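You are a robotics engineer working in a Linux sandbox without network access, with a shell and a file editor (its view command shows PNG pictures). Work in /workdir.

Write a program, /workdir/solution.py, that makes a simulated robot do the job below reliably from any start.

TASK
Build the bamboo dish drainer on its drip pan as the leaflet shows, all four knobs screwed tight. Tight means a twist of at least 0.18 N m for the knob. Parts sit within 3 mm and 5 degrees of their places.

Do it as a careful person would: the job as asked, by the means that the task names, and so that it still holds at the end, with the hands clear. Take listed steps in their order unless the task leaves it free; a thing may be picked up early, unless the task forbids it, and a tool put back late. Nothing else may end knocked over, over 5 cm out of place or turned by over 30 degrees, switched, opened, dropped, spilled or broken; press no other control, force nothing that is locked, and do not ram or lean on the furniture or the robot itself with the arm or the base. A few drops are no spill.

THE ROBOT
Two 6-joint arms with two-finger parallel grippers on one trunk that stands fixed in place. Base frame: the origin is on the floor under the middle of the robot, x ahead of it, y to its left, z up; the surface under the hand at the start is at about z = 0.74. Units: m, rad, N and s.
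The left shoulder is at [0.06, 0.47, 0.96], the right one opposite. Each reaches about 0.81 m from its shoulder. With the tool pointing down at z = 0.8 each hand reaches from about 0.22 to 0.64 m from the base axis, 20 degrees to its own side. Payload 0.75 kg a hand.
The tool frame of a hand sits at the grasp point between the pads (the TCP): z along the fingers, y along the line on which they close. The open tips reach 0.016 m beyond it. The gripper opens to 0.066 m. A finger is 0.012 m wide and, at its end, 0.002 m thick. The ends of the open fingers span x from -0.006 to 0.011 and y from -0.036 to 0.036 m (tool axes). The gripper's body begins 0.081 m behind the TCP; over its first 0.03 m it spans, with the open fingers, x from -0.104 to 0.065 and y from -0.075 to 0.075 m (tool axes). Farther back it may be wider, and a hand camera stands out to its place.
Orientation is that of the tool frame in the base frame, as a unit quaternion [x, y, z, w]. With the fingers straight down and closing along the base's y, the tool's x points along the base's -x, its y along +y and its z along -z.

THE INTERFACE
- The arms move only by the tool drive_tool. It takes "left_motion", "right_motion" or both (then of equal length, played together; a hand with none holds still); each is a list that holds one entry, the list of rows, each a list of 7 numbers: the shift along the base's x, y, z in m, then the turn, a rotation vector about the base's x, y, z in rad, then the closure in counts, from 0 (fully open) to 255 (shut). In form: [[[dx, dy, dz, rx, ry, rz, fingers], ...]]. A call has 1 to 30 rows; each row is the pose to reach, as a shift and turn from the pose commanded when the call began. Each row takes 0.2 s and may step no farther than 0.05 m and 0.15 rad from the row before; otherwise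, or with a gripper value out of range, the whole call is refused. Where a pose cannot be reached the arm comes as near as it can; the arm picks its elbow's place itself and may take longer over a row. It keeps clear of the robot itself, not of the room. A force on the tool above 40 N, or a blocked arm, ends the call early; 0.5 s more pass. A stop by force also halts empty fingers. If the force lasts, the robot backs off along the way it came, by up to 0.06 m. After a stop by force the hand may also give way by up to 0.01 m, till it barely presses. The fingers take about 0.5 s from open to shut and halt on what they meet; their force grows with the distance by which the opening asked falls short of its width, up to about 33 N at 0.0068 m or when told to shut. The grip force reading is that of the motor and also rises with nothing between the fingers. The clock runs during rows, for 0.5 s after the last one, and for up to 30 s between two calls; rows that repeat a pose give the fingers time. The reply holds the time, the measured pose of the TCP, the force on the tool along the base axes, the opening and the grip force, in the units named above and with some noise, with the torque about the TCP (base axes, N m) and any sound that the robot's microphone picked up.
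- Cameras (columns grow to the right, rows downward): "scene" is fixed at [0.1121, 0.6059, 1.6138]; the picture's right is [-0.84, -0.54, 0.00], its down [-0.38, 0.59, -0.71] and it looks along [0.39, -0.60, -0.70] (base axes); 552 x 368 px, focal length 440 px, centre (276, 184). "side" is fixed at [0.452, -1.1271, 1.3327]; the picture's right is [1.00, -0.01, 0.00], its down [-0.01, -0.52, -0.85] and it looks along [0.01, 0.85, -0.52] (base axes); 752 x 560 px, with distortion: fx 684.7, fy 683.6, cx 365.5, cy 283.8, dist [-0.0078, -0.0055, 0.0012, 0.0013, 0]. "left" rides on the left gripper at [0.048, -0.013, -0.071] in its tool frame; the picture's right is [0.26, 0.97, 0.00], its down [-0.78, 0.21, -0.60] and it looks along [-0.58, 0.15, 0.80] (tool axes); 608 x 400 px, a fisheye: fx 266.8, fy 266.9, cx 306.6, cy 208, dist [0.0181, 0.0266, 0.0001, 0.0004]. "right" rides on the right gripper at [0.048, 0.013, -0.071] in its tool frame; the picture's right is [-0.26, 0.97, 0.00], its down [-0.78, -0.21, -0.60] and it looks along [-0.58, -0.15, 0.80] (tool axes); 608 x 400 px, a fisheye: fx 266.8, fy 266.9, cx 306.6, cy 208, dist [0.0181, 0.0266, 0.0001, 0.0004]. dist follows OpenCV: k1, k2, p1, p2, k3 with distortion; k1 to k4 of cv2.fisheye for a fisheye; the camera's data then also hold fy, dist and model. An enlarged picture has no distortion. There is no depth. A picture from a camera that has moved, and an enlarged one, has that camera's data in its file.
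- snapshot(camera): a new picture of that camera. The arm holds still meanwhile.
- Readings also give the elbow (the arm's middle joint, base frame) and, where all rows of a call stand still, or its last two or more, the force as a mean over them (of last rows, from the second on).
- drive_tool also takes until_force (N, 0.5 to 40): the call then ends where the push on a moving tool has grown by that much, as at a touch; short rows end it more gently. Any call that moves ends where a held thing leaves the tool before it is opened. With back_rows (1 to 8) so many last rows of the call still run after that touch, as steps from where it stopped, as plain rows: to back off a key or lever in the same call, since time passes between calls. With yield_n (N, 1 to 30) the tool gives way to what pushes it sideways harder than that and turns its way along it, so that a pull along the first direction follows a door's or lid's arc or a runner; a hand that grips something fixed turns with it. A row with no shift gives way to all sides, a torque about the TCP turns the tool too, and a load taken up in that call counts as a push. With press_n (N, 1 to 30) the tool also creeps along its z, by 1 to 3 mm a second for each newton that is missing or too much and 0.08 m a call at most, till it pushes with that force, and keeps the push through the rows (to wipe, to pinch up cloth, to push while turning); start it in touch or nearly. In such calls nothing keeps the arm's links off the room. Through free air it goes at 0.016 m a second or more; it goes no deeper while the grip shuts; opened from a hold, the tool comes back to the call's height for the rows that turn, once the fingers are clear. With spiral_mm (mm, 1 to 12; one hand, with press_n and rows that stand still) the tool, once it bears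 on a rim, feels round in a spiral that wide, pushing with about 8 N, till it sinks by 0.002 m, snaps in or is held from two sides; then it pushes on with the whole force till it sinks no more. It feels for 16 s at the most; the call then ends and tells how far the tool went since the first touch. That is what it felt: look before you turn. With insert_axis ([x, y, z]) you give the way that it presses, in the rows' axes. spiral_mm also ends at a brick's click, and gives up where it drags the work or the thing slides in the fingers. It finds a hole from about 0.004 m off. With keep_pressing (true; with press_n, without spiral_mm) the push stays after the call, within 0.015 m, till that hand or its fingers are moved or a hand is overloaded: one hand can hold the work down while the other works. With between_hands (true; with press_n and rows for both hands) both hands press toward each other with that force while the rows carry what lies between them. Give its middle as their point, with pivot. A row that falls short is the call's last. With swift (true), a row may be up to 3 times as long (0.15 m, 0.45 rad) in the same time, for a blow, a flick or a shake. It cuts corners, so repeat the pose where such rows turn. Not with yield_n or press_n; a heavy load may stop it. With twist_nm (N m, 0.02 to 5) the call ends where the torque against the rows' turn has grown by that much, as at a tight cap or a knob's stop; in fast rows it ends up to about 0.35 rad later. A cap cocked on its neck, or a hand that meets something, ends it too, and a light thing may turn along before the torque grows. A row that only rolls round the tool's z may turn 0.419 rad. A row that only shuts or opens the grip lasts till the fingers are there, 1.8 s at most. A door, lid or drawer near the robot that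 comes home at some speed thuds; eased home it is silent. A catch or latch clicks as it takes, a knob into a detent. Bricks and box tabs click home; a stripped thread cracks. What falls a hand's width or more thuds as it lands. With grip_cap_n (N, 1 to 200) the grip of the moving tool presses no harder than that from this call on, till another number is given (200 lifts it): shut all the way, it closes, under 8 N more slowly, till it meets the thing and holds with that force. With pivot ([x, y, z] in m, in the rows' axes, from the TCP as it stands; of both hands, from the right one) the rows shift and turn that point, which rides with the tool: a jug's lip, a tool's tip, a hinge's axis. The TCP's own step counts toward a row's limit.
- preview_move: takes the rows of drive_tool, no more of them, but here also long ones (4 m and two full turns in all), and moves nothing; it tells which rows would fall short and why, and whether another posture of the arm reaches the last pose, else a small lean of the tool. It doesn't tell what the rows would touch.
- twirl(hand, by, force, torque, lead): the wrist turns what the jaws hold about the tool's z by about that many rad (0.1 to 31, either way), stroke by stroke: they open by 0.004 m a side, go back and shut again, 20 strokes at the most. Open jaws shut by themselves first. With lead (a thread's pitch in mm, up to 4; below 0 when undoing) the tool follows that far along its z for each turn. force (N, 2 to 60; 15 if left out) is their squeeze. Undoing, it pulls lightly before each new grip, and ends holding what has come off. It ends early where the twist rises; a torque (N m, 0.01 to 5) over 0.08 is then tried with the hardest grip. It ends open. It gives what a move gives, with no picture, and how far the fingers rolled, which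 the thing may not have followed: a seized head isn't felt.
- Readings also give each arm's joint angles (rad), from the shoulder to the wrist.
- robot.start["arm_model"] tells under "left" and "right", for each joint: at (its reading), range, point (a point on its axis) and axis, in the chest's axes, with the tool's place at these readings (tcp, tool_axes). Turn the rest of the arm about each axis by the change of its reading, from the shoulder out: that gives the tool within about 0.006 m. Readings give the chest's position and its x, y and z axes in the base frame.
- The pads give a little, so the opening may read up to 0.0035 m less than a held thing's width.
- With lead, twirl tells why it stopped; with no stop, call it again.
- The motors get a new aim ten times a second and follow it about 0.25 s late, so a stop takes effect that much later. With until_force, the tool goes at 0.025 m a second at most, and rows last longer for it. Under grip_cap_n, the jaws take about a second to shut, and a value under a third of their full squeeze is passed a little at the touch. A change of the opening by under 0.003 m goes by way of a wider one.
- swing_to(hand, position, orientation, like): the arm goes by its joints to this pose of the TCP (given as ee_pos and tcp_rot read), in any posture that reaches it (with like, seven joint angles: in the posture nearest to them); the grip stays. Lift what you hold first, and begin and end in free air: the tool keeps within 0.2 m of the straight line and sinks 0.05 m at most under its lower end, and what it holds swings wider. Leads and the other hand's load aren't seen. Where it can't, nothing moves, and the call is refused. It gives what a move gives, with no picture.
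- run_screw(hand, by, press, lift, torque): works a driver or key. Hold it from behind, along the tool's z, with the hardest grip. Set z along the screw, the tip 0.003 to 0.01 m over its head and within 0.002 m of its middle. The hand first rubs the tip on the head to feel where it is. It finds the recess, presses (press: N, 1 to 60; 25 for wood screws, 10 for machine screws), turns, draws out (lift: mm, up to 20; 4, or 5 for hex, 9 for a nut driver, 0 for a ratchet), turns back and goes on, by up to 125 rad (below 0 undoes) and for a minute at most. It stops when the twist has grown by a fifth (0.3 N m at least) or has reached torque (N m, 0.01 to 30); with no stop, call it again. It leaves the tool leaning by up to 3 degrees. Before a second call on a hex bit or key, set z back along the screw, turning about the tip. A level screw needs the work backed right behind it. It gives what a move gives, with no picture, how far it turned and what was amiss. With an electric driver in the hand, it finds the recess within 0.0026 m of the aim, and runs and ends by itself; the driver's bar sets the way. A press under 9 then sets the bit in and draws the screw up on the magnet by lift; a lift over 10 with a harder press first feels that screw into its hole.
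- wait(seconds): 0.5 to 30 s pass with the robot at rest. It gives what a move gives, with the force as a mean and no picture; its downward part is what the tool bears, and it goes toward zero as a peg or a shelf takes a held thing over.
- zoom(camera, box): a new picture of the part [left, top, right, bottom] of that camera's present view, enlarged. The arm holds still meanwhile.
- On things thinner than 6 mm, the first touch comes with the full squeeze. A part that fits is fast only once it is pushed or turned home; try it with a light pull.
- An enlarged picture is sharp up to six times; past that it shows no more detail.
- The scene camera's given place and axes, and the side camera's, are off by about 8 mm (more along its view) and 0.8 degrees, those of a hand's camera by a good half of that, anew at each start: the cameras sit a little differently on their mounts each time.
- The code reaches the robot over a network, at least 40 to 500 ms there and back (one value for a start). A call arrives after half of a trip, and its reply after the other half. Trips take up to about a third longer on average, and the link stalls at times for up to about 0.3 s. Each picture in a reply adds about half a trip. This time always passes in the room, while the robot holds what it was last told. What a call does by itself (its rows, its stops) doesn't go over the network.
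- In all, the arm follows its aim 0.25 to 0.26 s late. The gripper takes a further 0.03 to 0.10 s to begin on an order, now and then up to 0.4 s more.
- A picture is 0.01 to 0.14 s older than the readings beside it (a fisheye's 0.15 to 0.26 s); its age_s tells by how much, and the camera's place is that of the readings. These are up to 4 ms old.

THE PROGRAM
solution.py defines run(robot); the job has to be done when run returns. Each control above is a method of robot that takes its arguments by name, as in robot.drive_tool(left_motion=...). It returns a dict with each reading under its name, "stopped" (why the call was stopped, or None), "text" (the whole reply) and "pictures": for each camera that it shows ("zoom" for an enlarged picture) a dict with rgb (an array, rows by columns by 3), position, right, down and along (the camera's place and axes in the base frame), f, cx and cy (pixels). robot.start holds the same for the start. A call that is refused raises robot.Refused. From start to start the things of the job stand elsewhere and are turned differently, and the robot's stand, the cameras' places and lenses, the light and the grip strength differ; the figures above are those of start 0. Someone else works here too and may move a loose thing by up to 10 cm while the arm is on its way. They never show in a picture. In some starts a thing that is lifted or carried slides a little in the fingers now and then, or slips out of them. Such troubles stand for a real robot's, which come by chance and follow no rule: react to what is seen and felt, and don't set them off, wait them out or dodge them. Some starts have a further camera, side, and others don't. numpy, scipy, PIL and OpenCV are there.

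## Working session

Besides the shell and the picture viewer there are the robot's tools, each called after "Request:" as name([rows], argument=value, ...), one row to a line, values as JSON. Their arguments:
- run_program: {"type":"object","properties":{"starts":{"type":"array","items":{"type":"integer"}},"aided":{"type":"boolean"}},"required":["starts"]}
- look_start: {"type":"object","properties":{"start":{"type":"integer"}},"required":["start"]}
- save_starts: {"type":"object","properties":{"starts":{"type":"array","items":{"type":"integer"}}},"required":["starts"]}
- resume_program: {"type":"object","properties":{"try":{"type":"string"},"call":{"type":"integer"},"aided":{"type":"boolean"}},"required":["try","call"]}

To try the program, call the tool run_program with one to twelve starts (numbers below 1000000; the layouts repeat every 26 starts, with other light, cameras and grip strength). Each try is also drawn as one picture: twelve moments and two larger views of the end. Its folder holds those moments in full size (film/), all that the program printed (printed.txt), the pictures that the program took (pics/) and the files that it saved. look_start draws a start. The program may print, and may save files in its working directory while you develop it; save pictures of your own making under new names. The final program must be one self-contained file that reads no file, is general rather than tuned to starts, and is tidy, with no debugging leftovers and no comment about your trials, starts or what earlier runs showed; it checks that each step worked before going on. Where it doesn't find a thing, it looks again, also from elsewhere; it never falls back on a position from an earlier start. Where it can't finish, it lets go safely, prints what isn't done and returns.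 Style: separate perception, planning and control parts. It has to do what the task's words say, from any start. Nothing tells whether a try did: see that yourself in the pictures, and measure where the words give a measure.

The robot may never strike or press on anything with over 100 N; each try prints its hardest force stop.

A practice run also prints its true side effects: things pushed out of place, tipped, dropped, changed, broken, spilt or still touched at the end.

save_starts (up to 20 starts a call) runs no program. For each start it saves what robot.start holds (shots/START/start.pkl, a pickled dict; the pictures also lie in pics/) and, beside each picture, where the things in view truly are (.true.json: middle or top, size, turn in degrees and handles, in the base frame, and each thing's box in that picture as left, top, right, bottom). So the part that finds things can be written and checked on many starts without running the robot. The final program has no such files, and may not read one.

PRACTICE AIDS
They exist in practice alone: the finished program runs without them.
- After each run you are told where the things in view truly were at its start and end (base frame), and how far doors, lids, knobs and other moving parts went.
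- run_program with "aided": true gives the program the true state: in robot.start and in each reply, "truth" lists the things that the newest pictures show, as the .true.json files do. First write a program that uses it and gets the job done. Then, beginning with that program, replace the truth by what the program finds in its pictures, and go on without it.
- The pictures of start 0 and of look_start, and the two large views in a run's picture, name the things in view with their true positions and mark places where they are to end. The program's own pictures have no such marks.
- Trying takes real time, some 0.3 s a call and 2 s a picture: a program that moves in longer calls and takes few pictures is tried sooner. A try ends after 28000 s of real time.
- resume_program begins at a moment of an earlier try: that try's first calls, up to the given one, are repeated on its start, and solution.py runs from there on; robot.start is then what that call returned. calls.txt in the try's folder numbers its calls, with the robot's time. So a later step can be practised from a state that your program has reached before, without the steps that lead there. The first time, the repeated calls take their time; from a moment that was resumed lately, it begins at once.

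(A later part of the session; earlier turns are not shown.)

View /workdir/runs/029_start3/film.png

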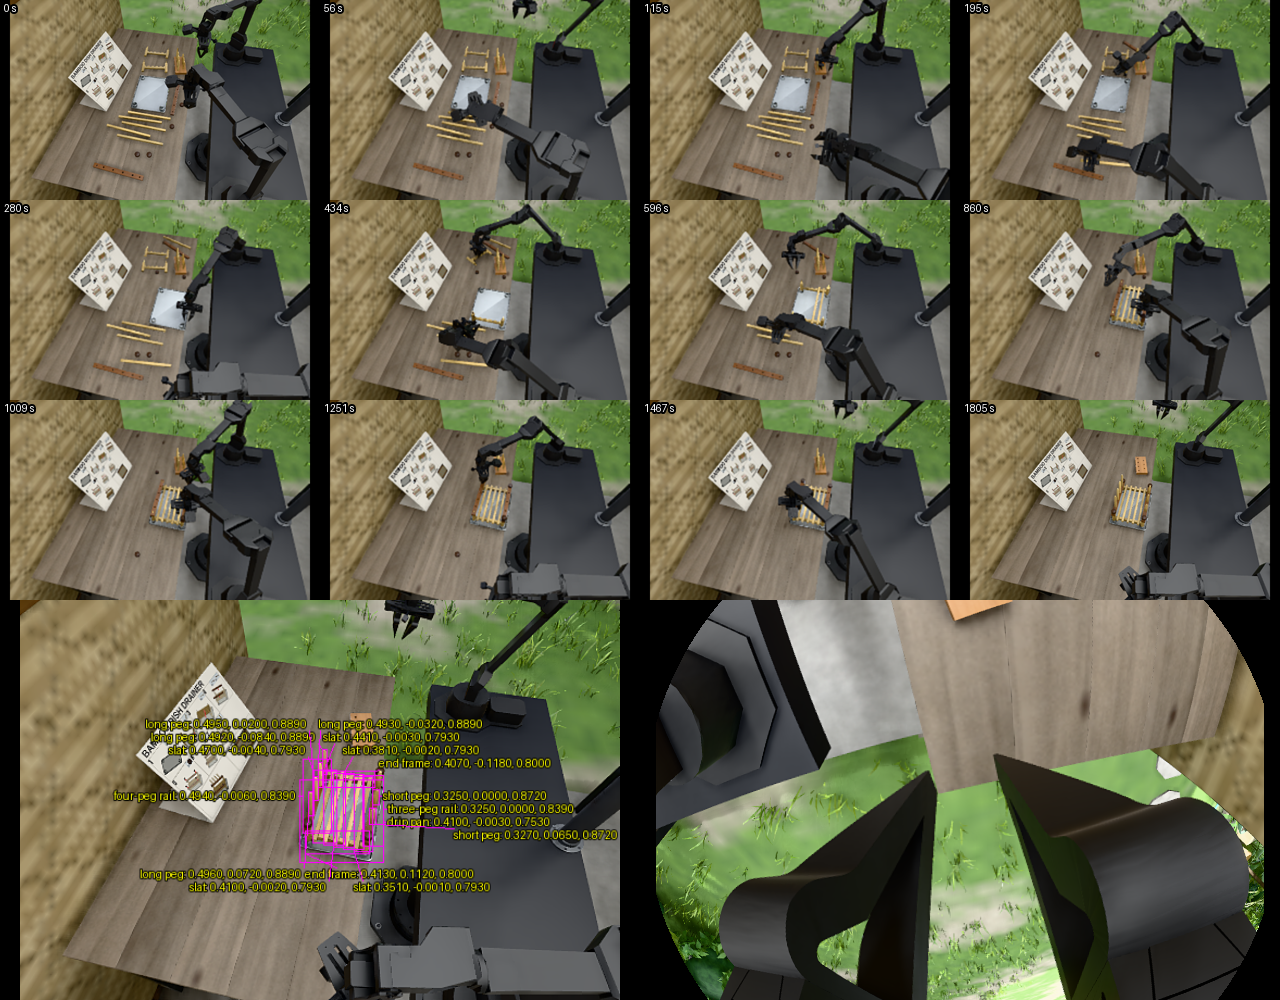

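```bash
cd /workdir && cat > lg.sh <<'E'
#!/bin/bash
# lg.sh RUN lo hi [exclude]
awk -F'[][]' -v a=$2 -v b=$3 '$2>=a && $2<=b' /workdir/runs/$1/log.txt | grep -vE "SAVED${4:+|$4}" | cut -c1-${W:-170}
E
chmod +x lg.sh; ./lg.sh 029_start8 446 474; grep -h inspected runs/029_start{3,8,12,19}/log.txt | cut -c1-130
```

```text
[447]    look pa:56/76 ra:324/66 ra:38/100 fr:92/97 fr:84/92 sl:55/93 sl:169/96 sl:216/96 sl:144/87 sl:134/96
[447]    sighted: in hand [-0.3 0.2 -0.4 -19.2 -5.7 -0.3] doubt 0.46 off [-1.2 3.1 38.5 -2.9 3.1 38.2]
[449]    lowered to 29.5 [-1.2 0.7 30.0 1.3 0.7 29.8] [7.0 3.4 -1.2]
[450]    lowered to 28.5 [-0.6 -0.6 27.6 0.6 -0.7 27.7] [3.1 1.8 -0.1]
[451]    lowered to 28 [-1.6 -0.2 27.7 1.5 -0.3 27.4] [-3.2 -1.6 -0.2]
[452]    lowered to 22 [-1.8 0.1 22.1 0.4 0.0 22.2] [2.7 0.8 0.2]
[453]    lowered to 16.12 [-1.0 0.4 17.5 0.3 0.4 17.5] [-7.3 -3.2 0.6]
[454]    lowered to 10.25 [-0.4 0.3 10.0 0.5 0.3 9.5] [-7.2 -3.1 0.7]
[455]    lowered to 4.375 [-0.2 1.2 6.5 1.2 1.2 7.1] [2.5 1.0 1.3]
[456]    lowered to -1.5 [-0.5 0.0 -1.6 0.4 0.0 -0.9] [0.4 0.3 2.3]
[458]    look pa:41/100 bl:13/42 ra:311/79 ra:52/100 fr:75/97 fr:35/75 sl:33/100 sl:128/98 sl:198/99 sl:135/91 sl:180/98
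[458]    sighted: in hand [-0.2 0.3 -0.0 -1.0 -2.4 0.7] doubt 0.49 off [-1.1 -1.3 -1.5 0.2 -1.3 -1.2]
[462]    look pa:61/88 bl:19/100 ra:373/84 ra:50/100 fr:101/92 fr:50/86 sl:43/100 sl:167/85 sl:230/99 sl:145/93 sl:202/97
[462]    seated four-peg rail [-1.0 -0.8 -1.9 0.4 -0.8 -1.6] [7.6 -0.5]
[466]    look pa:131/53 bl:34/97 ra:289/78 ra:300/80 fr:169/84 fr:210/88 sl:138/95 sl:260/90 sl:294/92 sl:330/91 sl:233/94 kn:36/100 pe:36/96 pe:30/97 pe:16/100 pe:12/100
[466]    inspected [2.7 1.6 2.8 3.8 1.2 1.9 2.3 1.2 2.0]
[468]    look pa:78/82 bl:40/97 ra:348/81 ra:121/67 fr:172/87 fr:184/88 sl:121/100 sl:275/97 sl:327/95 sl:306/99 sl:264/95 pe:44/100 pe:21/90 pe:13/92
[468]    seated four-peg rail [-1.0 -1.0 -2.9 -0.6 -1.0 -0.6] [10.0 -2.1]
[471]    look pa:96/71 bl:33/91 ra:391/86 ra:26/92 fr:128/83 fr:159/88 sl:84/83 sl:313/99 sl:314/96 sl:263/99 sl:185/94 kn:26/100 kn:30/100 kn:25/100 kn:24/100 pe:34/100 
[471]    seated four-peg rail [-0.9 -1.1 -3.0 -0.5 -1.1 -0.7] [19.6 -1.2]
[474]    look pa:122/82 bl:17/96 ra:377/86 ra:24/97 fr:84/98 fr:144/85 sl:103/93 sl:303/100 sl:327/92 sl:240/99 sl:175/88 kn:26/100 kn:30/100 kn:26/100 kn:24/100
[474]    seated four-peg rail [-0.8 -1.0 -2.3 -0.5 -1.0 -0.5] [26.3 -0.4]
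[474] SETBACK the four-peg rail doesn't sit right
[474] OP pick four-peg rail (0.56,-0.08,89) R3/36 t 744 real 880 cpu 63
[258]    inspected [1.1 1.0]
[399]    inspected [2.0 1.0 1.3 1.1 1.2 1.8 1.5]
[464]    inspected [1.2 1.8 1.0 1.7 1.9 1.9 1.2 2.0 1.4]
[752]    inspected [1.0 1.5 1.2 1.0 1.4 1.3 1.2 1.6 1.3 0.7 0.3 0.3 1.4]
[864]    inspected [1.6 1.3 1.4 1.8 0.9 1.4 0.6 1.3 1.0 1.4 0.8 0.7 0.9 1.1 1.0 1.1 1.1]
[950]    inspected [1.0 1.4 1.8 1.7 1.2 1.0 0.7 2.0 1.4 0.5 0.3 1.0 1.3 1.2 0.7 0.8 0.8 1.4 1.4 1.5]
[144]    inspected [0.7 0.8]
[389]    inspected [2.3 1.7 0.7 0.6 1.0 0.4 1.0]
[466]    inspected [2.7 1.6 2.8 3.8 1.2 1.9 2.3 1.2 2.0]
[194]    inspected [0.7 1.9]
[520]    inspected [2.2 3.5 0.7 1.1 1.6 0.9 0.8]
[620]    inspected [1.2 0.5 1.6 2.8 0.7 0.5 1.0 0.8 1.2]
[998]    inspected [2.2 2.1 1.2 2.0 2.3 1.9 1.6 1.6 2.2 0.4 1.8 2.2 0.4]
[1016]    inspected [2.9 2.8 1.6 2.0 2.9 2.3 2.9 2.6 0.7 2.3 2.1 0.4]
[1071]    inspected [2.5 2.1 1.2 1.2 2.4 2.1 3.0 2.3 0.9 2.0 1.8 0.8]
[1098]    inspected [2.6 2.1 1.3 1.3 2.5 1.8 2.9 0.6 2.1 1.6 0.9]
[238]    inspected [0.6 2.1]
[685]    inspected [1.9 2.2 1.5 1.7 1.4 1.1 1.0]
[753]    inspected [2.2 1.4 1.3 1.7 1.4 2.2 1.9 1.9 1.4]
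[765]    inspected [3.2 2.0 0.9 2.0 1.9 1.4 2.0 2.3]
[789]    inspected [1.9 1.8 2.1 2.7 1.9 2.4 2.6]
```

```bash
cd /workdir && wc -l src/*.py && cat dev/mock.out | cut -c1-200 | tail -40
```

```text
   162 src/a_geometry.py
   109 src/b_kit.py
   113 src/c_kinematics.py
   917 src/d_perception.py
   150 src/e_space.py
   478 src/f_grasps.py
   193 src/g_control.py
   161 src/h_workshop.py
   281 src/i_handling.py
   170 src/j_job.py
  2734 total
0 calls 527 pics 246 t 1105 cpu 45 DONE  knob:R0/0>(0.54,-0.45,178) thre:R0/0>(0.48,-0.63,-54) knob:R0/0>(0.58,-0.41,-122) SLIDER2/12(0.47,-0.15,-89) end :R85/45 end :R84/60 slat:L62/36 slat:L88/36 sl
1 calls 486 pics 238 t 1025 cpu 59 DONE  knob:R0/0>(0.54,-0.38,6) thre:R0/0>(0.51,-0.54,-159) slat:L2/24>(0.48,0.36,-170) knob:R2/18>(0.54,-0.46,96) knob:L0/0>(0.44,0.26,-79) slat:L27/12>(0.57,0.41,2)
2 calls 455 pics 230 t 950 cpu 56 DONE  knob:R0/0>(0.41,-0.35,4) slat:L2/12>(0.46,0.29,-169) thre:R0/0>(0.48,-0.54,-108) slat:L32/24>(0.42,0.38,22) SLIDER72/12(0.38,-0.08,-81) end :R85/45 end :R85/52 
4 calls 169 pics 71 t 351 cpu 48 FAIL  thre:R0/0>(0.49,-0.65,-2) SLIDER2/12(0.42,-0.21,-88) end :R85/45 end :R84/60 slat:R32/36 slat:R62/36 slat:L92/36 slat:L2/12>(0.42,0.08,-110) slat:R2/24 knob:R0/0
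5 calls 491 pics 238 t 1036 cpu 31 DONE  thre:R0/0>(0.47,-0.60,135) slat:L2/12>(0.54,0.34,-153) SLIDER137/12(0.44,-0.12,-179) end :R85/45 end :R85/52 slat:L32/24 slat:L92/24 slat:L32/24:R32/36 slat:L3
6 calls 497 pics 239 t 1052 cpu 39 DONE  knob:R0/0>(0.42,-0.27,-32) knob:L0/0>(0.40,0.26,94) thre:R0/0>(0.53,-0.45,-127) knob:R0/0>(0.53,-0.36,-109) slat:L32/12>(0.56,0.41,131) slat:L2/24>(0.39,-0.04,
7 calls 506 pics 242 t 1055 cpu 32 DONE  knob:R0/0>(0.51,-0.48,67) thre:R0/0>(0.50,-0.56,131) slat:L32/24>(0.62,0.43,-146) SLIDER27/12(0.46,-0.06,-89) end :R85/60 end :R12/90>(0.66,-0.36,-49) end :R85
9 calls 437 pics 224 t 915 cpu 23 DONE  thre:R2/12>(0.46,-0.39,81) knob:R2/18>(0.56,-0.29,167) SLIDER2/24(0.42,-0.00,-91) end :R85/45 end :R84/52 slat:L0/0 slat:L0/0 slat:L2/12 slat:L2/24 slat:L2/24 t
10 calls 465 pics 230 t 966 cpu 25 DONE  thre:R0/0>(0.49,-0.63,-9) knob:R2/18>(0.41,-0.27,-54) slat:L2/24>(0.47,0.40,125) slat:L2/24>(0.63,0.39,-53) SLIDER52/12(0.41,-0.02,-87) end :R85/52 end :R84/52
11 calls 467 pics 233 t 966 cpu 27 DONE  thre:R0/0>(0.50,-0.46,-128) slat:L2/12>(0.51,0.41,156) slat:L2/24>(0.49,0.49,0) SLIDER52/12(0.42,-0.00,-88) end :R85/52 end :R12/90>(0.63,-0.56,-66) end :R85/4
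13 calls 470 pics 233 t 964 cpu 43 DONE  knob:R0/0>(0.41,-0.33,-156) knob:L0/0>(0.39,0.27,118) knob:R0/0>(0.49,-0.34,-140) thre:R0/0>(0.44,-0.54,43) slat:L2/12>(0.42,0.34,-148) slat:L2/24>(0.40,0.38,-
14 calls 497 pics 239 t 1033 cpu 34 DONE  thre:R0/0>(0.55,-0.45,50) SLIDER1/24(0.46,-0.06,-90) end :R85/52 end :R85/60 slat:L2/24 slat:L32/24 slat:L32/24 slat:L92/12 slat:L0/0>(0.46,0.22,69) slat:L32/
15 calls 461 pics 230 t 954 cpu 44 DONE  thre:R0/0>(0.49,-0.46,-127) knob:R0/0>(0.36,-0.29,-17) slat:L2/12>(0.47,0.35,-160) knob:R2/18>(0.50,-0.51,103) knob:L0/0>(0.33,0.28,84) SLIDER47/12(0.38,-0.06,
16 calls 471 pics 231 t 990 cpu 27 DONE  thre:R0/0>(0.50,-0.50,75) SLIDER22/12(0.46,-0.09,-89) end :R85/45 end :R84/45 slat:L32/24 slat:L32/24 slat:L28/36 slat:L62/36 slat:L92/12:R32/24 thre:R0/0 four
17 calls 527 pics 248 t 1062 cpu 37 DONE  thre:R0/0>(0.53,-0.57,-97) end :R15/90>(0.52,-0.67,-80) SLIDER22/12(0.41,-0.21,-90) SLIDER22/12(0.41,-0.21,-87) SLIDER75/0(0.41,-0.21,-90) end :R85/45 end :R8
18 calls 215 pics 86 t 401 cpu 48 FAIL  knob:R0/0>(0.44,-0.37,54) knob:R0/0>(0.38,-0.33,61) thre:R0/0>(0.48,-0.67,-19) slat:L2/24>(0.47,0.41,6) slat:L27/24>(0.52,0.25,178) !!SETBACK the pan's way can'
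20 calls 528 pics 248 t 1086 cpu 58 DONE  slat:L2/12>(0.55,0.37,3) thre:R0/0>(0.49,-0.69,-170) knob:R2/18>(0.39,-0.39,-152) slat:R2/24>(0.47,-0.76,-163) slat:L2/12>(0.51,0.24,-4) !!SETBACK the pan's w
21 calls 456 pics 230 t 942 cpu 41 DONE  thre:R0/0>(0.51,-0.50,109) slat:L2/12>(0.49,0.37,16) knob:R1/18>(0.40,-0.28,-118) knob:R1/18>(0.54,-0.37,124) slat:L32/36>(0.48,0.42,18) SLIDER72/12(0.42,-0.00
22 calls 533 pics 249 t 1109 cpu 36 DONE  thre:R0/0>(0.49,-0.60,57) SLIDER2/12(0.46,-0.18,-90) end :R85/52 end :R84/45 slat:R92/24>(0.58,-0.53,56) slat:R0/0 slat:L88/36 slat:L32/36:R32/24 slat:L32/36:
23 calls 457 pics 230 t 926 cpu 29 DONE  knob:R0/0>(0.54,-0.36,138) thre:R0/0>(0.49,-0.49,100) slat:L2/12>(0.56,0.30,-1) knob:R0/0>(0.58,-0.39,117) slat:L2/24>(0.46,0.43,-148) SLIDER72/24(0.42,-0.00,-
24 calls 495 pics 241 t 1036 cpu 33 DONE  thre:R2/12>(0.56,-0.38,37) SLIDER2/12(0.46,-0.05,-90) end :R85/45 end :R12/90:L85/45 slat:L2/24 slat:L2/24 slat:L32/24 slat:L57/24 slat:L92/12:R32/24 thre:R0/
25 calls 496 pics 236 t 1085 cpu 28 DONE  thre:R2/12>(0.43,-0.67,-111) slat:R2/12>(0.49,-0.76,31) slat:R2/24>(0.52,-0.81,-159) SLIDER75/0(0.36,-0.17,-88) end :R85/45 end :R85/45 slat:R0/0 slat:R2/12 s
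```

```bash
cd /workdir && cat src/j_job.py src/i_handling.py
```

```text
# ======================================================================================
# The job
# ======================================================================================

class Job:
    """Works through the leaflet's steps. Each move is chosen afresh from the scene as it then is."""

    PATIENCE = 36

    def __init__(self, robot):
        self.hands = Handler(robot)
        self.scene = self.hands.scene
        self.home_yaw = self.slide = self.subject = self.setback = None
        self.free_slides, self.fumbles = 3, 0
        self.inspected_for, self.flaws = LEAFLET[0], []
        self.most_done = self.idle_moves = 0

    def get_bearings(self):
        scene = self.scene
        views, blank = self.hands.survey(), scene.save()
        if not calibrate(scene, views) or not scene.pan.located:
            scene.restore(blank)
            raise Setback("the parts can't be made out")
        map_surroundings(scene, views)
        self.home_yaw = heading(scene.pan.pose())

    def done(self):
        return [part.seat for part in self.scene.parts if part.seat and (part.tight or part.kind is not KNOB)]

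    def step(self):
        """The first step of the leaflet that isn't done; empty at the end."""
        return next((step for step in LEAFLET if not set(step) <= set(self.done())), [])

    def open_seats(self):
        return [seat for seat in self.step() if all(part.seat is not seat for part in self.scene.parts)]

    def is_due(self, part):
        return not part.seat and any(seat.kind is part.kind for seat in self.open_seats())

    def held(self):
        return [part for part in self.scene.parts if part.parent in self.scene.linkages]

    def router(self, part):
        if self.slide or self.fumbles >= 2 or not self.is_due(part):
            return clearing_router(self.scene, part, self.slide.sweep if self.slide else ())
        return seating_router(self.scene, part, self.open_seats())

    def carry_on(self, router):
        part = router.part
        for _ in range(4):
            leg = router.leg()
            TRACE("op", "leg", part, leg)
            if leg.frame is None:
                break
            if leg.taker:
                self.hands.hand_over(part, leg.frame, leg.taker)
            elif router.seating and leg.goal is not None:
                return self.hands.fit(part, self.open_seats()[leg.goal], leg.frame)
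            else:
                return self.hands.put_down(part, leg.frame, self.fumbles >= 2)
        raise Setback(f"there is no way on for the {part}")

    def move_one_of(self, parts):
        """Takes the handiest of the parts a stage further; tells whether any could be taken."""
        plan = best_pick([self.router(part) for part in parts])
        if plan:
            router, hold = plan
            self.subject = router.part
            TRACE("op", "pick", router.part, hold)
            self.hands.pick(router.part, hold)
            self.carry_on(router)
        return bool(plan)

    def tighten_a_knob(self):
        """Tells whether there was a loose knob on its stud and in reach."""
        for knob in self.scene.parts:
            hand = knob.kind is KNOB and knob.seat and not knob.tight and screwing_hand(self.scene, knob)
            if hand:
                self.subject = knob
                TRACE("op", "screw", knob, hand)
                self.hands.screw(knob, hand)
                return True
        return False

    def plan_slide(self, forced):
        seats = [seat for seat in self.step() if seat not in self.done()]
        self.slide = plan_slide(self.scene, seats, list(filter(self.is_due, self.scene.parts)), self.home_yaw, forced)
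        self.free_slides = max(self.free_slides - 1, 0) if self.slide else 0
        if forced and not self.slide:
            raise Setback("no part can be brought to its place")

    def move_pan(self):
        blockers = self.slide.blockers(self.scene)
        if self.move_one_of(blockers):
            return
        slide, self.slide, self.subject = self.slide, None, self.scene.pan
        if blockers:
            raise Setback("the pan's way can't be cleared")
        TRACE("op", "slide", self.scene.pan, slide)
        self.hands.slide(slide.hold, slide.sweep)

    def advance(self):
        """Makes the one move that is most urgent."""
        scene, held = self.scene, self.held()
        if self.home_yaw is None:
            self.get_bearings()
        elif held and self.fumbles >= 5:
            self.hands.shed(held[0])
        elif scene.missing():
            self.hands.seek()
        elif held:
            self.carry_on(self.router(held[0]))
        elif self.move_one_of(strays(scene)):
            pass
        elif self.inspected_for != self.step():
            self.flaws, self.inspected_for = self.hands.inspect(), self.step()
        elif self.slide:
            self.move_pan()
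        elif self.free_slides:
            self.plan_slide(False)
        elif not self.tighten_a_knob() and not self.move_one_of(filter(self.is_due, scene.parts)):
            self.plan_slide(True)

    def is_finished(self):
        return not self.step() and not self.inspected_for

    def work(self):
        """Goes on until the drainer stands, or until many moves in a row have brought it no further."""
        while not self.is_finished() and self.idle_moves < self.PATIENCE:
            TRACE("save", "step", None)
            try:
                if self.setback:
                    self.hands.recover()
                self.setback, self.fumbles = None, self.fumbles * bool(self.held())
                self.advance()
            except Setback as setback:
                TRACE("setback", setback)
                self.setback, self.fumbles = str(setback), self.fumbles + 1
                if self.subject:
                    self.subject.mishaps += 1
            self.idle_moves = 0 if len(self.done()) > self.most_done else self.idle_moves + 1
            self.most_done = max(self.most_done, len(self.done()))

    def stand_back(self):
        """Puts down what is still held, and takes the hands away."""
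        for part in self.held():
            with suppress(Setback):
                self.carry_on(clearing_router(self.scene, part, ()))
        for part in self.held():
            with suppress(Setback):
                self.hands.shed(part)
        for arm in self.hands.arms:
            with suppress(Setback):
                self.hands.recover()
                self.hands.park(arm)

    def report(self):
        missing = Counter(seat.kind.name for step in LEAFLET for seat in step if seat not in self.done())
        if self.is_finished() and not self.flaws:
            return "The drainer is built and its four knobs are tight."
        notes = [f"{count} x {name} not fitted" for name, count in missing.items()]
        notes += [f"a {part} may not sit right" for part in self.flaws] + [self.setback] * bool(self.setback)
        return "Not done: " + "; ".join(notes or ["the last check of the drainer"]) + "."


def run(robot):
    job = Job(robot)
    job.work()
    job.stand_back()
    print(job.report())
# ======================================================================================
# Control: handling parts
# ======================================================================================

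# How far a part may shift and turn in the fingers (in the tool's axes), when it is let go, and a knob on its stud.
SLIPPING = np.array([0.003, 0.0005, 0.003, 0.01, 0.06, 0.03])
SETTLING = np.r_[[0.0015] * 3, [0.02] * 3]
ON_STUD = np.array([3e-4, 3e-4, 0.001, 0.01, 0.01, 0])
# Twists in N m at which a knob has met the rail, and at which it is well past the 0.18 N m asked for.
SNUG, TIGHT = 0.13, 0.3


class Handler(Workshop):
    """Picks parts up, passes them on, puts them down and fits them."""

    def expect(self, evidence, part):
        if pooled([evidence[each] for each in self.scene.group(part)]).refutes:
            self.scene.lose(part)
            raise Setback(f"the {part} is not where it was")

    def close_on(self, arm, part, hold):
        arm.settle(part.pose() @ hold.tool)
        arm.grip(0)
        TRACE("note", "closed", arm.linkage.gap, hold.width)
        if not -0.0045 < arm.linkage.gap - hold.width < 0.002:
            arm.grip(max(hold.width, arm.linkage.gap) + OPENING)
            if part.root().parent is None:
                self.scene.lose(part.root())
            raise Setback(f"the fingers missed the {part}")

    def take_hold(self, part, hold):
        arm = self.arm_of(hold.linkage)
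        arm.set_gap(hold.width + OPENING)
        self.approach(arm, part.pose() @ hold.tool, APPROACH)
        planned = part.pose() @ hold.tool
        self.scene.loosen(part.root(), lying(0.002, 0.01))
        evidence = self.look([arm], bounds(part), part.root())
        self.expect(evidence, part.root())
        self.expect(evidence, part)
        if length(difference(part.pose() @ hold.tool, planned)[:3]) > 0.008:
            raise Setback(f"the {part} has moved")
        arm.glide(shift(0.008 * Z) @ part.pose() @ hold.tool)
        self.close_on(arm, part, hold)
        return arm

    def recover(self):
        """After a setback: notes what the hands have lost, frees them from what they shouldn't hold and lifts them clear."""
        for arm in self.arms:
            part = self.held(arm)
            if part:
                arm.grip(0)
                if arm.linkage.gap < 0.004:
                    self.scene.lose(part)
            if not self.held(arm) and arm.closure == 255:
                arm.grip(arm.linkage.gap + OPENING)
            self.withdraw(arm, 0)

    def pick(self, part, hold):
        arm = self.take_hold(part, hold)
        self.scene.put(part, arm.linkage, part.pose(), SETTLING)
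        self.withdraw(arm, 0.11 if part.kind in PEGS else APPROACH)

    def let_go(self, arm, part, parent):
        frame = part.pose()
        arm.grip(arm.linkage.gap + OPENING)
        self.scene.put(part, parent, frame, SETTLING)

    def check_load(self, part, arms, points, *others):
        """Looks at how a part sits in the fingers."""
        if part.parent.gap < 0.004:
            raise Setback(f"the {part} has left the fingers")
        return self.look(arms, points, part, *others)

    def put_down(self, part, frame, is_suspect):
        """A part that has given trouble is suspect of not being the way up that it seemed."""
        arm = self.arm_of(part.parent)
        self.approach(arm, frame @ inverse(part.local), 0.035)
        self.unsettle(part)
        if self.check_load(part, [arm], np.vstack([bounds(part), transform(frame, part.kind.bounds)]))[part].refutes:
            return self.shed(part)
        arm.glide(shift(0.005 * Z) @ frame @ inverse(part.local))
        arm.settle(frame @ inverse(part.local), 0.002)
        self.let_go(arm, part, None)
        self.scene.put(part, None, frame, lying(0.003, 0.03))
        self.withdraw(arm)
        self.expect(self.look([arm], bounds(part), part), part)
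        if is_suspect:
            self.examine(arm, part)

    def shed(self, part):
        """Lowers a part until it touches, and lets it go. It then has to be found again."""
        arm = self.arm_of(part.parent)
        arm.send(np.linspace(0, np.r_[(TABLE - bounds(part)[:, 2].min()) * Z, 0, 0, 0], 16)[1:], until_force=12)
        self.let_go(arm, part, None)
        self.scene.lose(part)
        self.withdraw(arm)

    def hand_over(self, part, frame, hold):
        giver, taker = self.arm_of(part.parent), self.arm_of(hold.linkage)
        back = shift(-APPROACH * Z)
        self.park(taker)
        self.approach(giver, frame @ inverse(part.local), 0)
        taker.set_gap(hold.width + 2 * OPENING)
        self.travel(taker, taker.linkage.solve(part.pose() @ hold.tool @ back), False)
        self.scene.loosen(part, SLIPPING, giver.linkage.pose())
        if not self.check_load(part, self.arms, bounds(part))[part].confirms:
            raise Setback(f"the {part} can't be made out in the hand")
        taker.glide(part.pose() @ hold.tool)
        self.close_on(taker, part, hold)
        giver.grip(giver.linkage.gap + 2 * OPENING)
        self.scene.put(part, taker.linkage, taker.linkage.pose() @ inverse(hold.tool), SETTLING)
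        giver.glide(giver.linkage.pose() @ back)

    def unsettle(self, part=None):
        """Allows that the rack has moved a little, and a part in the fingers too."""
        self.scene.loosen(self.scene.pan, lying(0.0015, 0.008))
        self.scene.sway(0.015)
        if part:
            self.scene.loosen(part, SLIPPING, part.parent.pose())

    def watch(self, fitting, eyes):
        """Brings the free hand's camera to a fresh side of a seat, clear of the hand that will work there."""
        hand, rack = fitting.part.parent, [fitting.part, *self.scene.group(self.scene.pan)]
        watcher, ahead = self.rig.other(self.arm_of(hand)), [hand.solve(fitting.tool(0))]
        eyes.append(self.go_and_see(watcher, fitting.mates(), rack, eyes[-1:], ahead))

    def sight(self, fitting):
        """Measures a held part against its seat with both cameras; tells whether the result can be relied on."""
        scene, part = self.scene, fitting.part
        TRACE("before", part)
        evidence = self.check_load(part, self.arms, fitting.area(), scene.pan)
        self.expect(evidence, scene.pan)
        rack = pooled([evidence[each] for each in scene.group(scene.pan) if each.kind in (fitting.seat.bearer, *RAILS)])
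        doubt = scene.doubt(part, fitting.seat.keys, scene.pan)
        TRACE("sighted", fitting, doubt)
        if not (rack.confirms and evidence[part].confirms):
            self.unsettle(part)
            return False
        return doubt < 0.001

    def lower(self, fitting, height):
        """Moves a part to a height right above its seat, and returns by how much it stays too high."""
        arm = self.arm_of(fitting.part.parent)
        arm.nudge(height * Z - fitting.offsets().mean(0), fitting.part.pose()[:3, 3])
        TRACE("note", "lowered to", height / MM, fitting.offsets() / MM, arm.force)
        return fitting.offsets()[:, 2].mean() - height

    def enter(self, fitting):
        """Lines a part up just above its seat and lowers it until it is in, or is held up."""
        arm, entry, depth = self.arm_of(fitting.part.parent), fitting.seat.entry, fitting.depth()
        arm.glide(fitting.tool(entry + 0.006))
        for height in (0.0045, 0.0035, 0.003, 0.0025, 0.002):
            self.lower(fitting, entry + height)
            if length(fitting.offsets()[:, :2].mean(0)) < 0.0005:
                break
        for height in np.linspace(entry - 0.003, depth - 0.0015, int((entry - depth) / 0.007) + 2):
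            if self.lower(fitting, height) > 0.005:
                break

    def fit(self, part, seat, frame):
        arm, scene, eyes = self.arm_of(part.parent), self.scene, []
        fitting = Fitting(scene, part, seat, inverse(scene.pan.pose()) @ frame)
        self.approach(arm, fitting.tool(0), seat.entry + 0.02)
        self.unsettle(part)
        self.watch(fitting, eyes)
        self.sight(fitting)
        for _ in range(5):
            if not fitting.is_feasible():
                raise Setback(f"the {part} can't go in as it now sits in the fingers")
            arm.glide(fitting.tool(seat.entry + 0.012))
            self.watch(fitting, eyes)
            if not self.sight(fitting):
                continue
            TRACE("save", "lined", fitting)
            self.enter(fitting)
            self.unsettle(part)
            self.sight(fitting)
            if fitting.has_entered():
                break
        else:
            raise Setback(f"the {part} doesn't go in")
        self.let_go(arm, part, scene.pan)
        part.seat = seat
        self.withdraw(arm)
        self.check_seat(fitting)

    def check_seat(self, fitting):
        """Looks whether a part sits in its seat, and from fresh sides if it seems not to."""
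        scene, part, eyes = self.scene, fitting.part, []
        for arm in (None, *self.arms):
            if arm:
                eyes.append(self.go_and_see(arm, fitting.mates(), [part, scene.pan], eyes))
            scene.loosen(part, SETTLING)
            self.unsettle()
            evidence = self.look(self.arms, fitting.area(), scene.pan, part)
            TRACE("note", "seated", part, fitting.offsets() / MM, part.pose()[:2, 2] / MM)
            if fitting.is_home() and not evidence[part].refutes:
                return
        self.expect(evidence, scene.pan)
        if not part.tight and not scene.is_built_on(part):
            self.expect(evidence, part)
            part.seat = None
            raise Setback(f"the {part} doesn't sit right")

    def inspect(self):
        """Looks the whole rack over, and returns the parts that don't seem to sit right."""
        scene, eyes = self.scene, []
        rack = scene.group(scene.pan)
        for arm in self.arms:
            eyes.append(self.go_and_see(arm, np.vstack([bounds(part)[::7] for part in rack]), rack, eyes))
        self.unsettle()
        evidence = self.look(self.arms, np.vstack([bounds(part) for part in rack]), scene.pan)
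        self.expect(evidence, scene.pan)
        fittings = [Fitting.of_seated(scene, part) for part in rack if part.seat]
        TRACE("note", "inspected", np.array([abs(fitting.offsets()).max() for fitting in fittings]) / MM)
        for fitting in fittings:
            if evidence[fitting.part].refutes or not fitting.is_home():
                self.check_seat(fitting)
        return [fitting.part for fitting in fittings if not fitting.is_home()]

    def centre_on(self, arm, fitting):
        """Looks at a knob on its stud; the rack is light and shifts a little with each stroke."""
        scene, knob = self.scene, fitting.part
        height = np.clip(fitting.offsets()[0, 2], 0, THREAD * MM)
        scene.put(knob, scene.pan, shift(height * Z) @ fitting.goal(), ON_STUD, seat=fitting.seat)
        self.unsettle()
        evidence = self.look([arm], fitting.area(), scene.pan)
        self.expect(evidence, scene.pan)
        if evidence[knob].refutes:
            self.withdraw(arm)
            self.check_seat(fitting)
            raise Setback("a knob has shifted")

    def screw(self, knob, linkage):
        """Runs a knob down its thread stroke by stroke, and tightens it."""
        arm, fitting = self.arm_of(linkage), Fitting.of_seated(self.scene, knob)
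        wide, snug = 0.048, False
        self.park(self.rig.other(arm))
        arm.set_gap(wide)
        self.approach(arm, screwing_tool(fitting, linkage), 0.02)
        self.centre_on(arm, fitting)
        arm.glide(shift(0.006 * Z) @ screwing_tool(fitting, linkage))
        for _ in range(16):
            self.centre_on(arm, fitting)
            arm.settle(screwing_tool(fitting, linkage), 0.0012)
            if snug:
                knob.tight = arm.stroke(0, 0.5, stride=0.02, twist_nm=TIGHT) or arm.twist > TIGHT - 0.03
                snug = arm.twist > SNUG
            else:
                snug = arm.stroke(0, JOINT_HIGH[5] - linkage.joints[5], sink=0.002, squeeze=22, twist_nm=SNUG)
            TRACE("note", "stroke", snug, knob.tight, arm.twist, linkage.gap, linkage.joints[5], fitting.offsets() / MM, (linkage.pose()[:3, 3] - fitting.goal()[:3, 3]) / MM, arm.force)
            if linkage.gap < 0.022:
                knob.tight = False
                break
            if knob.tight:
                break
            arm.stroke(wide, JOINT_LOW[5] - linkage.joints[5], sink=-0.003)
        arm.grip(wide)
        self.withdraw(arm)
        self.check_seat(fitting)
        if not knob.tight:
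            raise Setback("a knob hasn't come tight")

    def slide(self, hold, sweep):
        """Pulls the pan through these poses. It can swivel between the fingers, so it is looked for afterwards."""
        scene = self.scene
        arm = self.take_hold(scene.pan, hold)
        grasp = inverse(scene.pan.pose()) @ arm.linkage.pose()
        TRACE("save", "slide", (hold, sweep))
        try:
            arm.drag(sweep[1:] @ grasp)
        finally:
            point = arm.linkage.pose()[:3, 3]
            frame = flat_pose(*point[:2], heading(arm.linkage.pose() @ inverse(grasp))) @ shift(-grasp[:3, 3] * (1, 1, 0))
            scene.put(scene.pan, None, frame, lying(0.004, 0.06), shift(point))
            scene.sway(0.02)
        arm.grip(hold.width + OPENING)
        self.withdraw(arm)
        self.go_and_see(self.rig.other(arm), bounds(scene.pan), scene.group(scene.pan))
        self.expect(self.look(self.arms, bounds(scene.pan), scene.pan), scene.pan)
        TRACE("note", "pan off", difference(scene.pan.pose(), sweep[-1]) / MM, "turned", difference(sweep[-1], sweep[0]) / MM)
```

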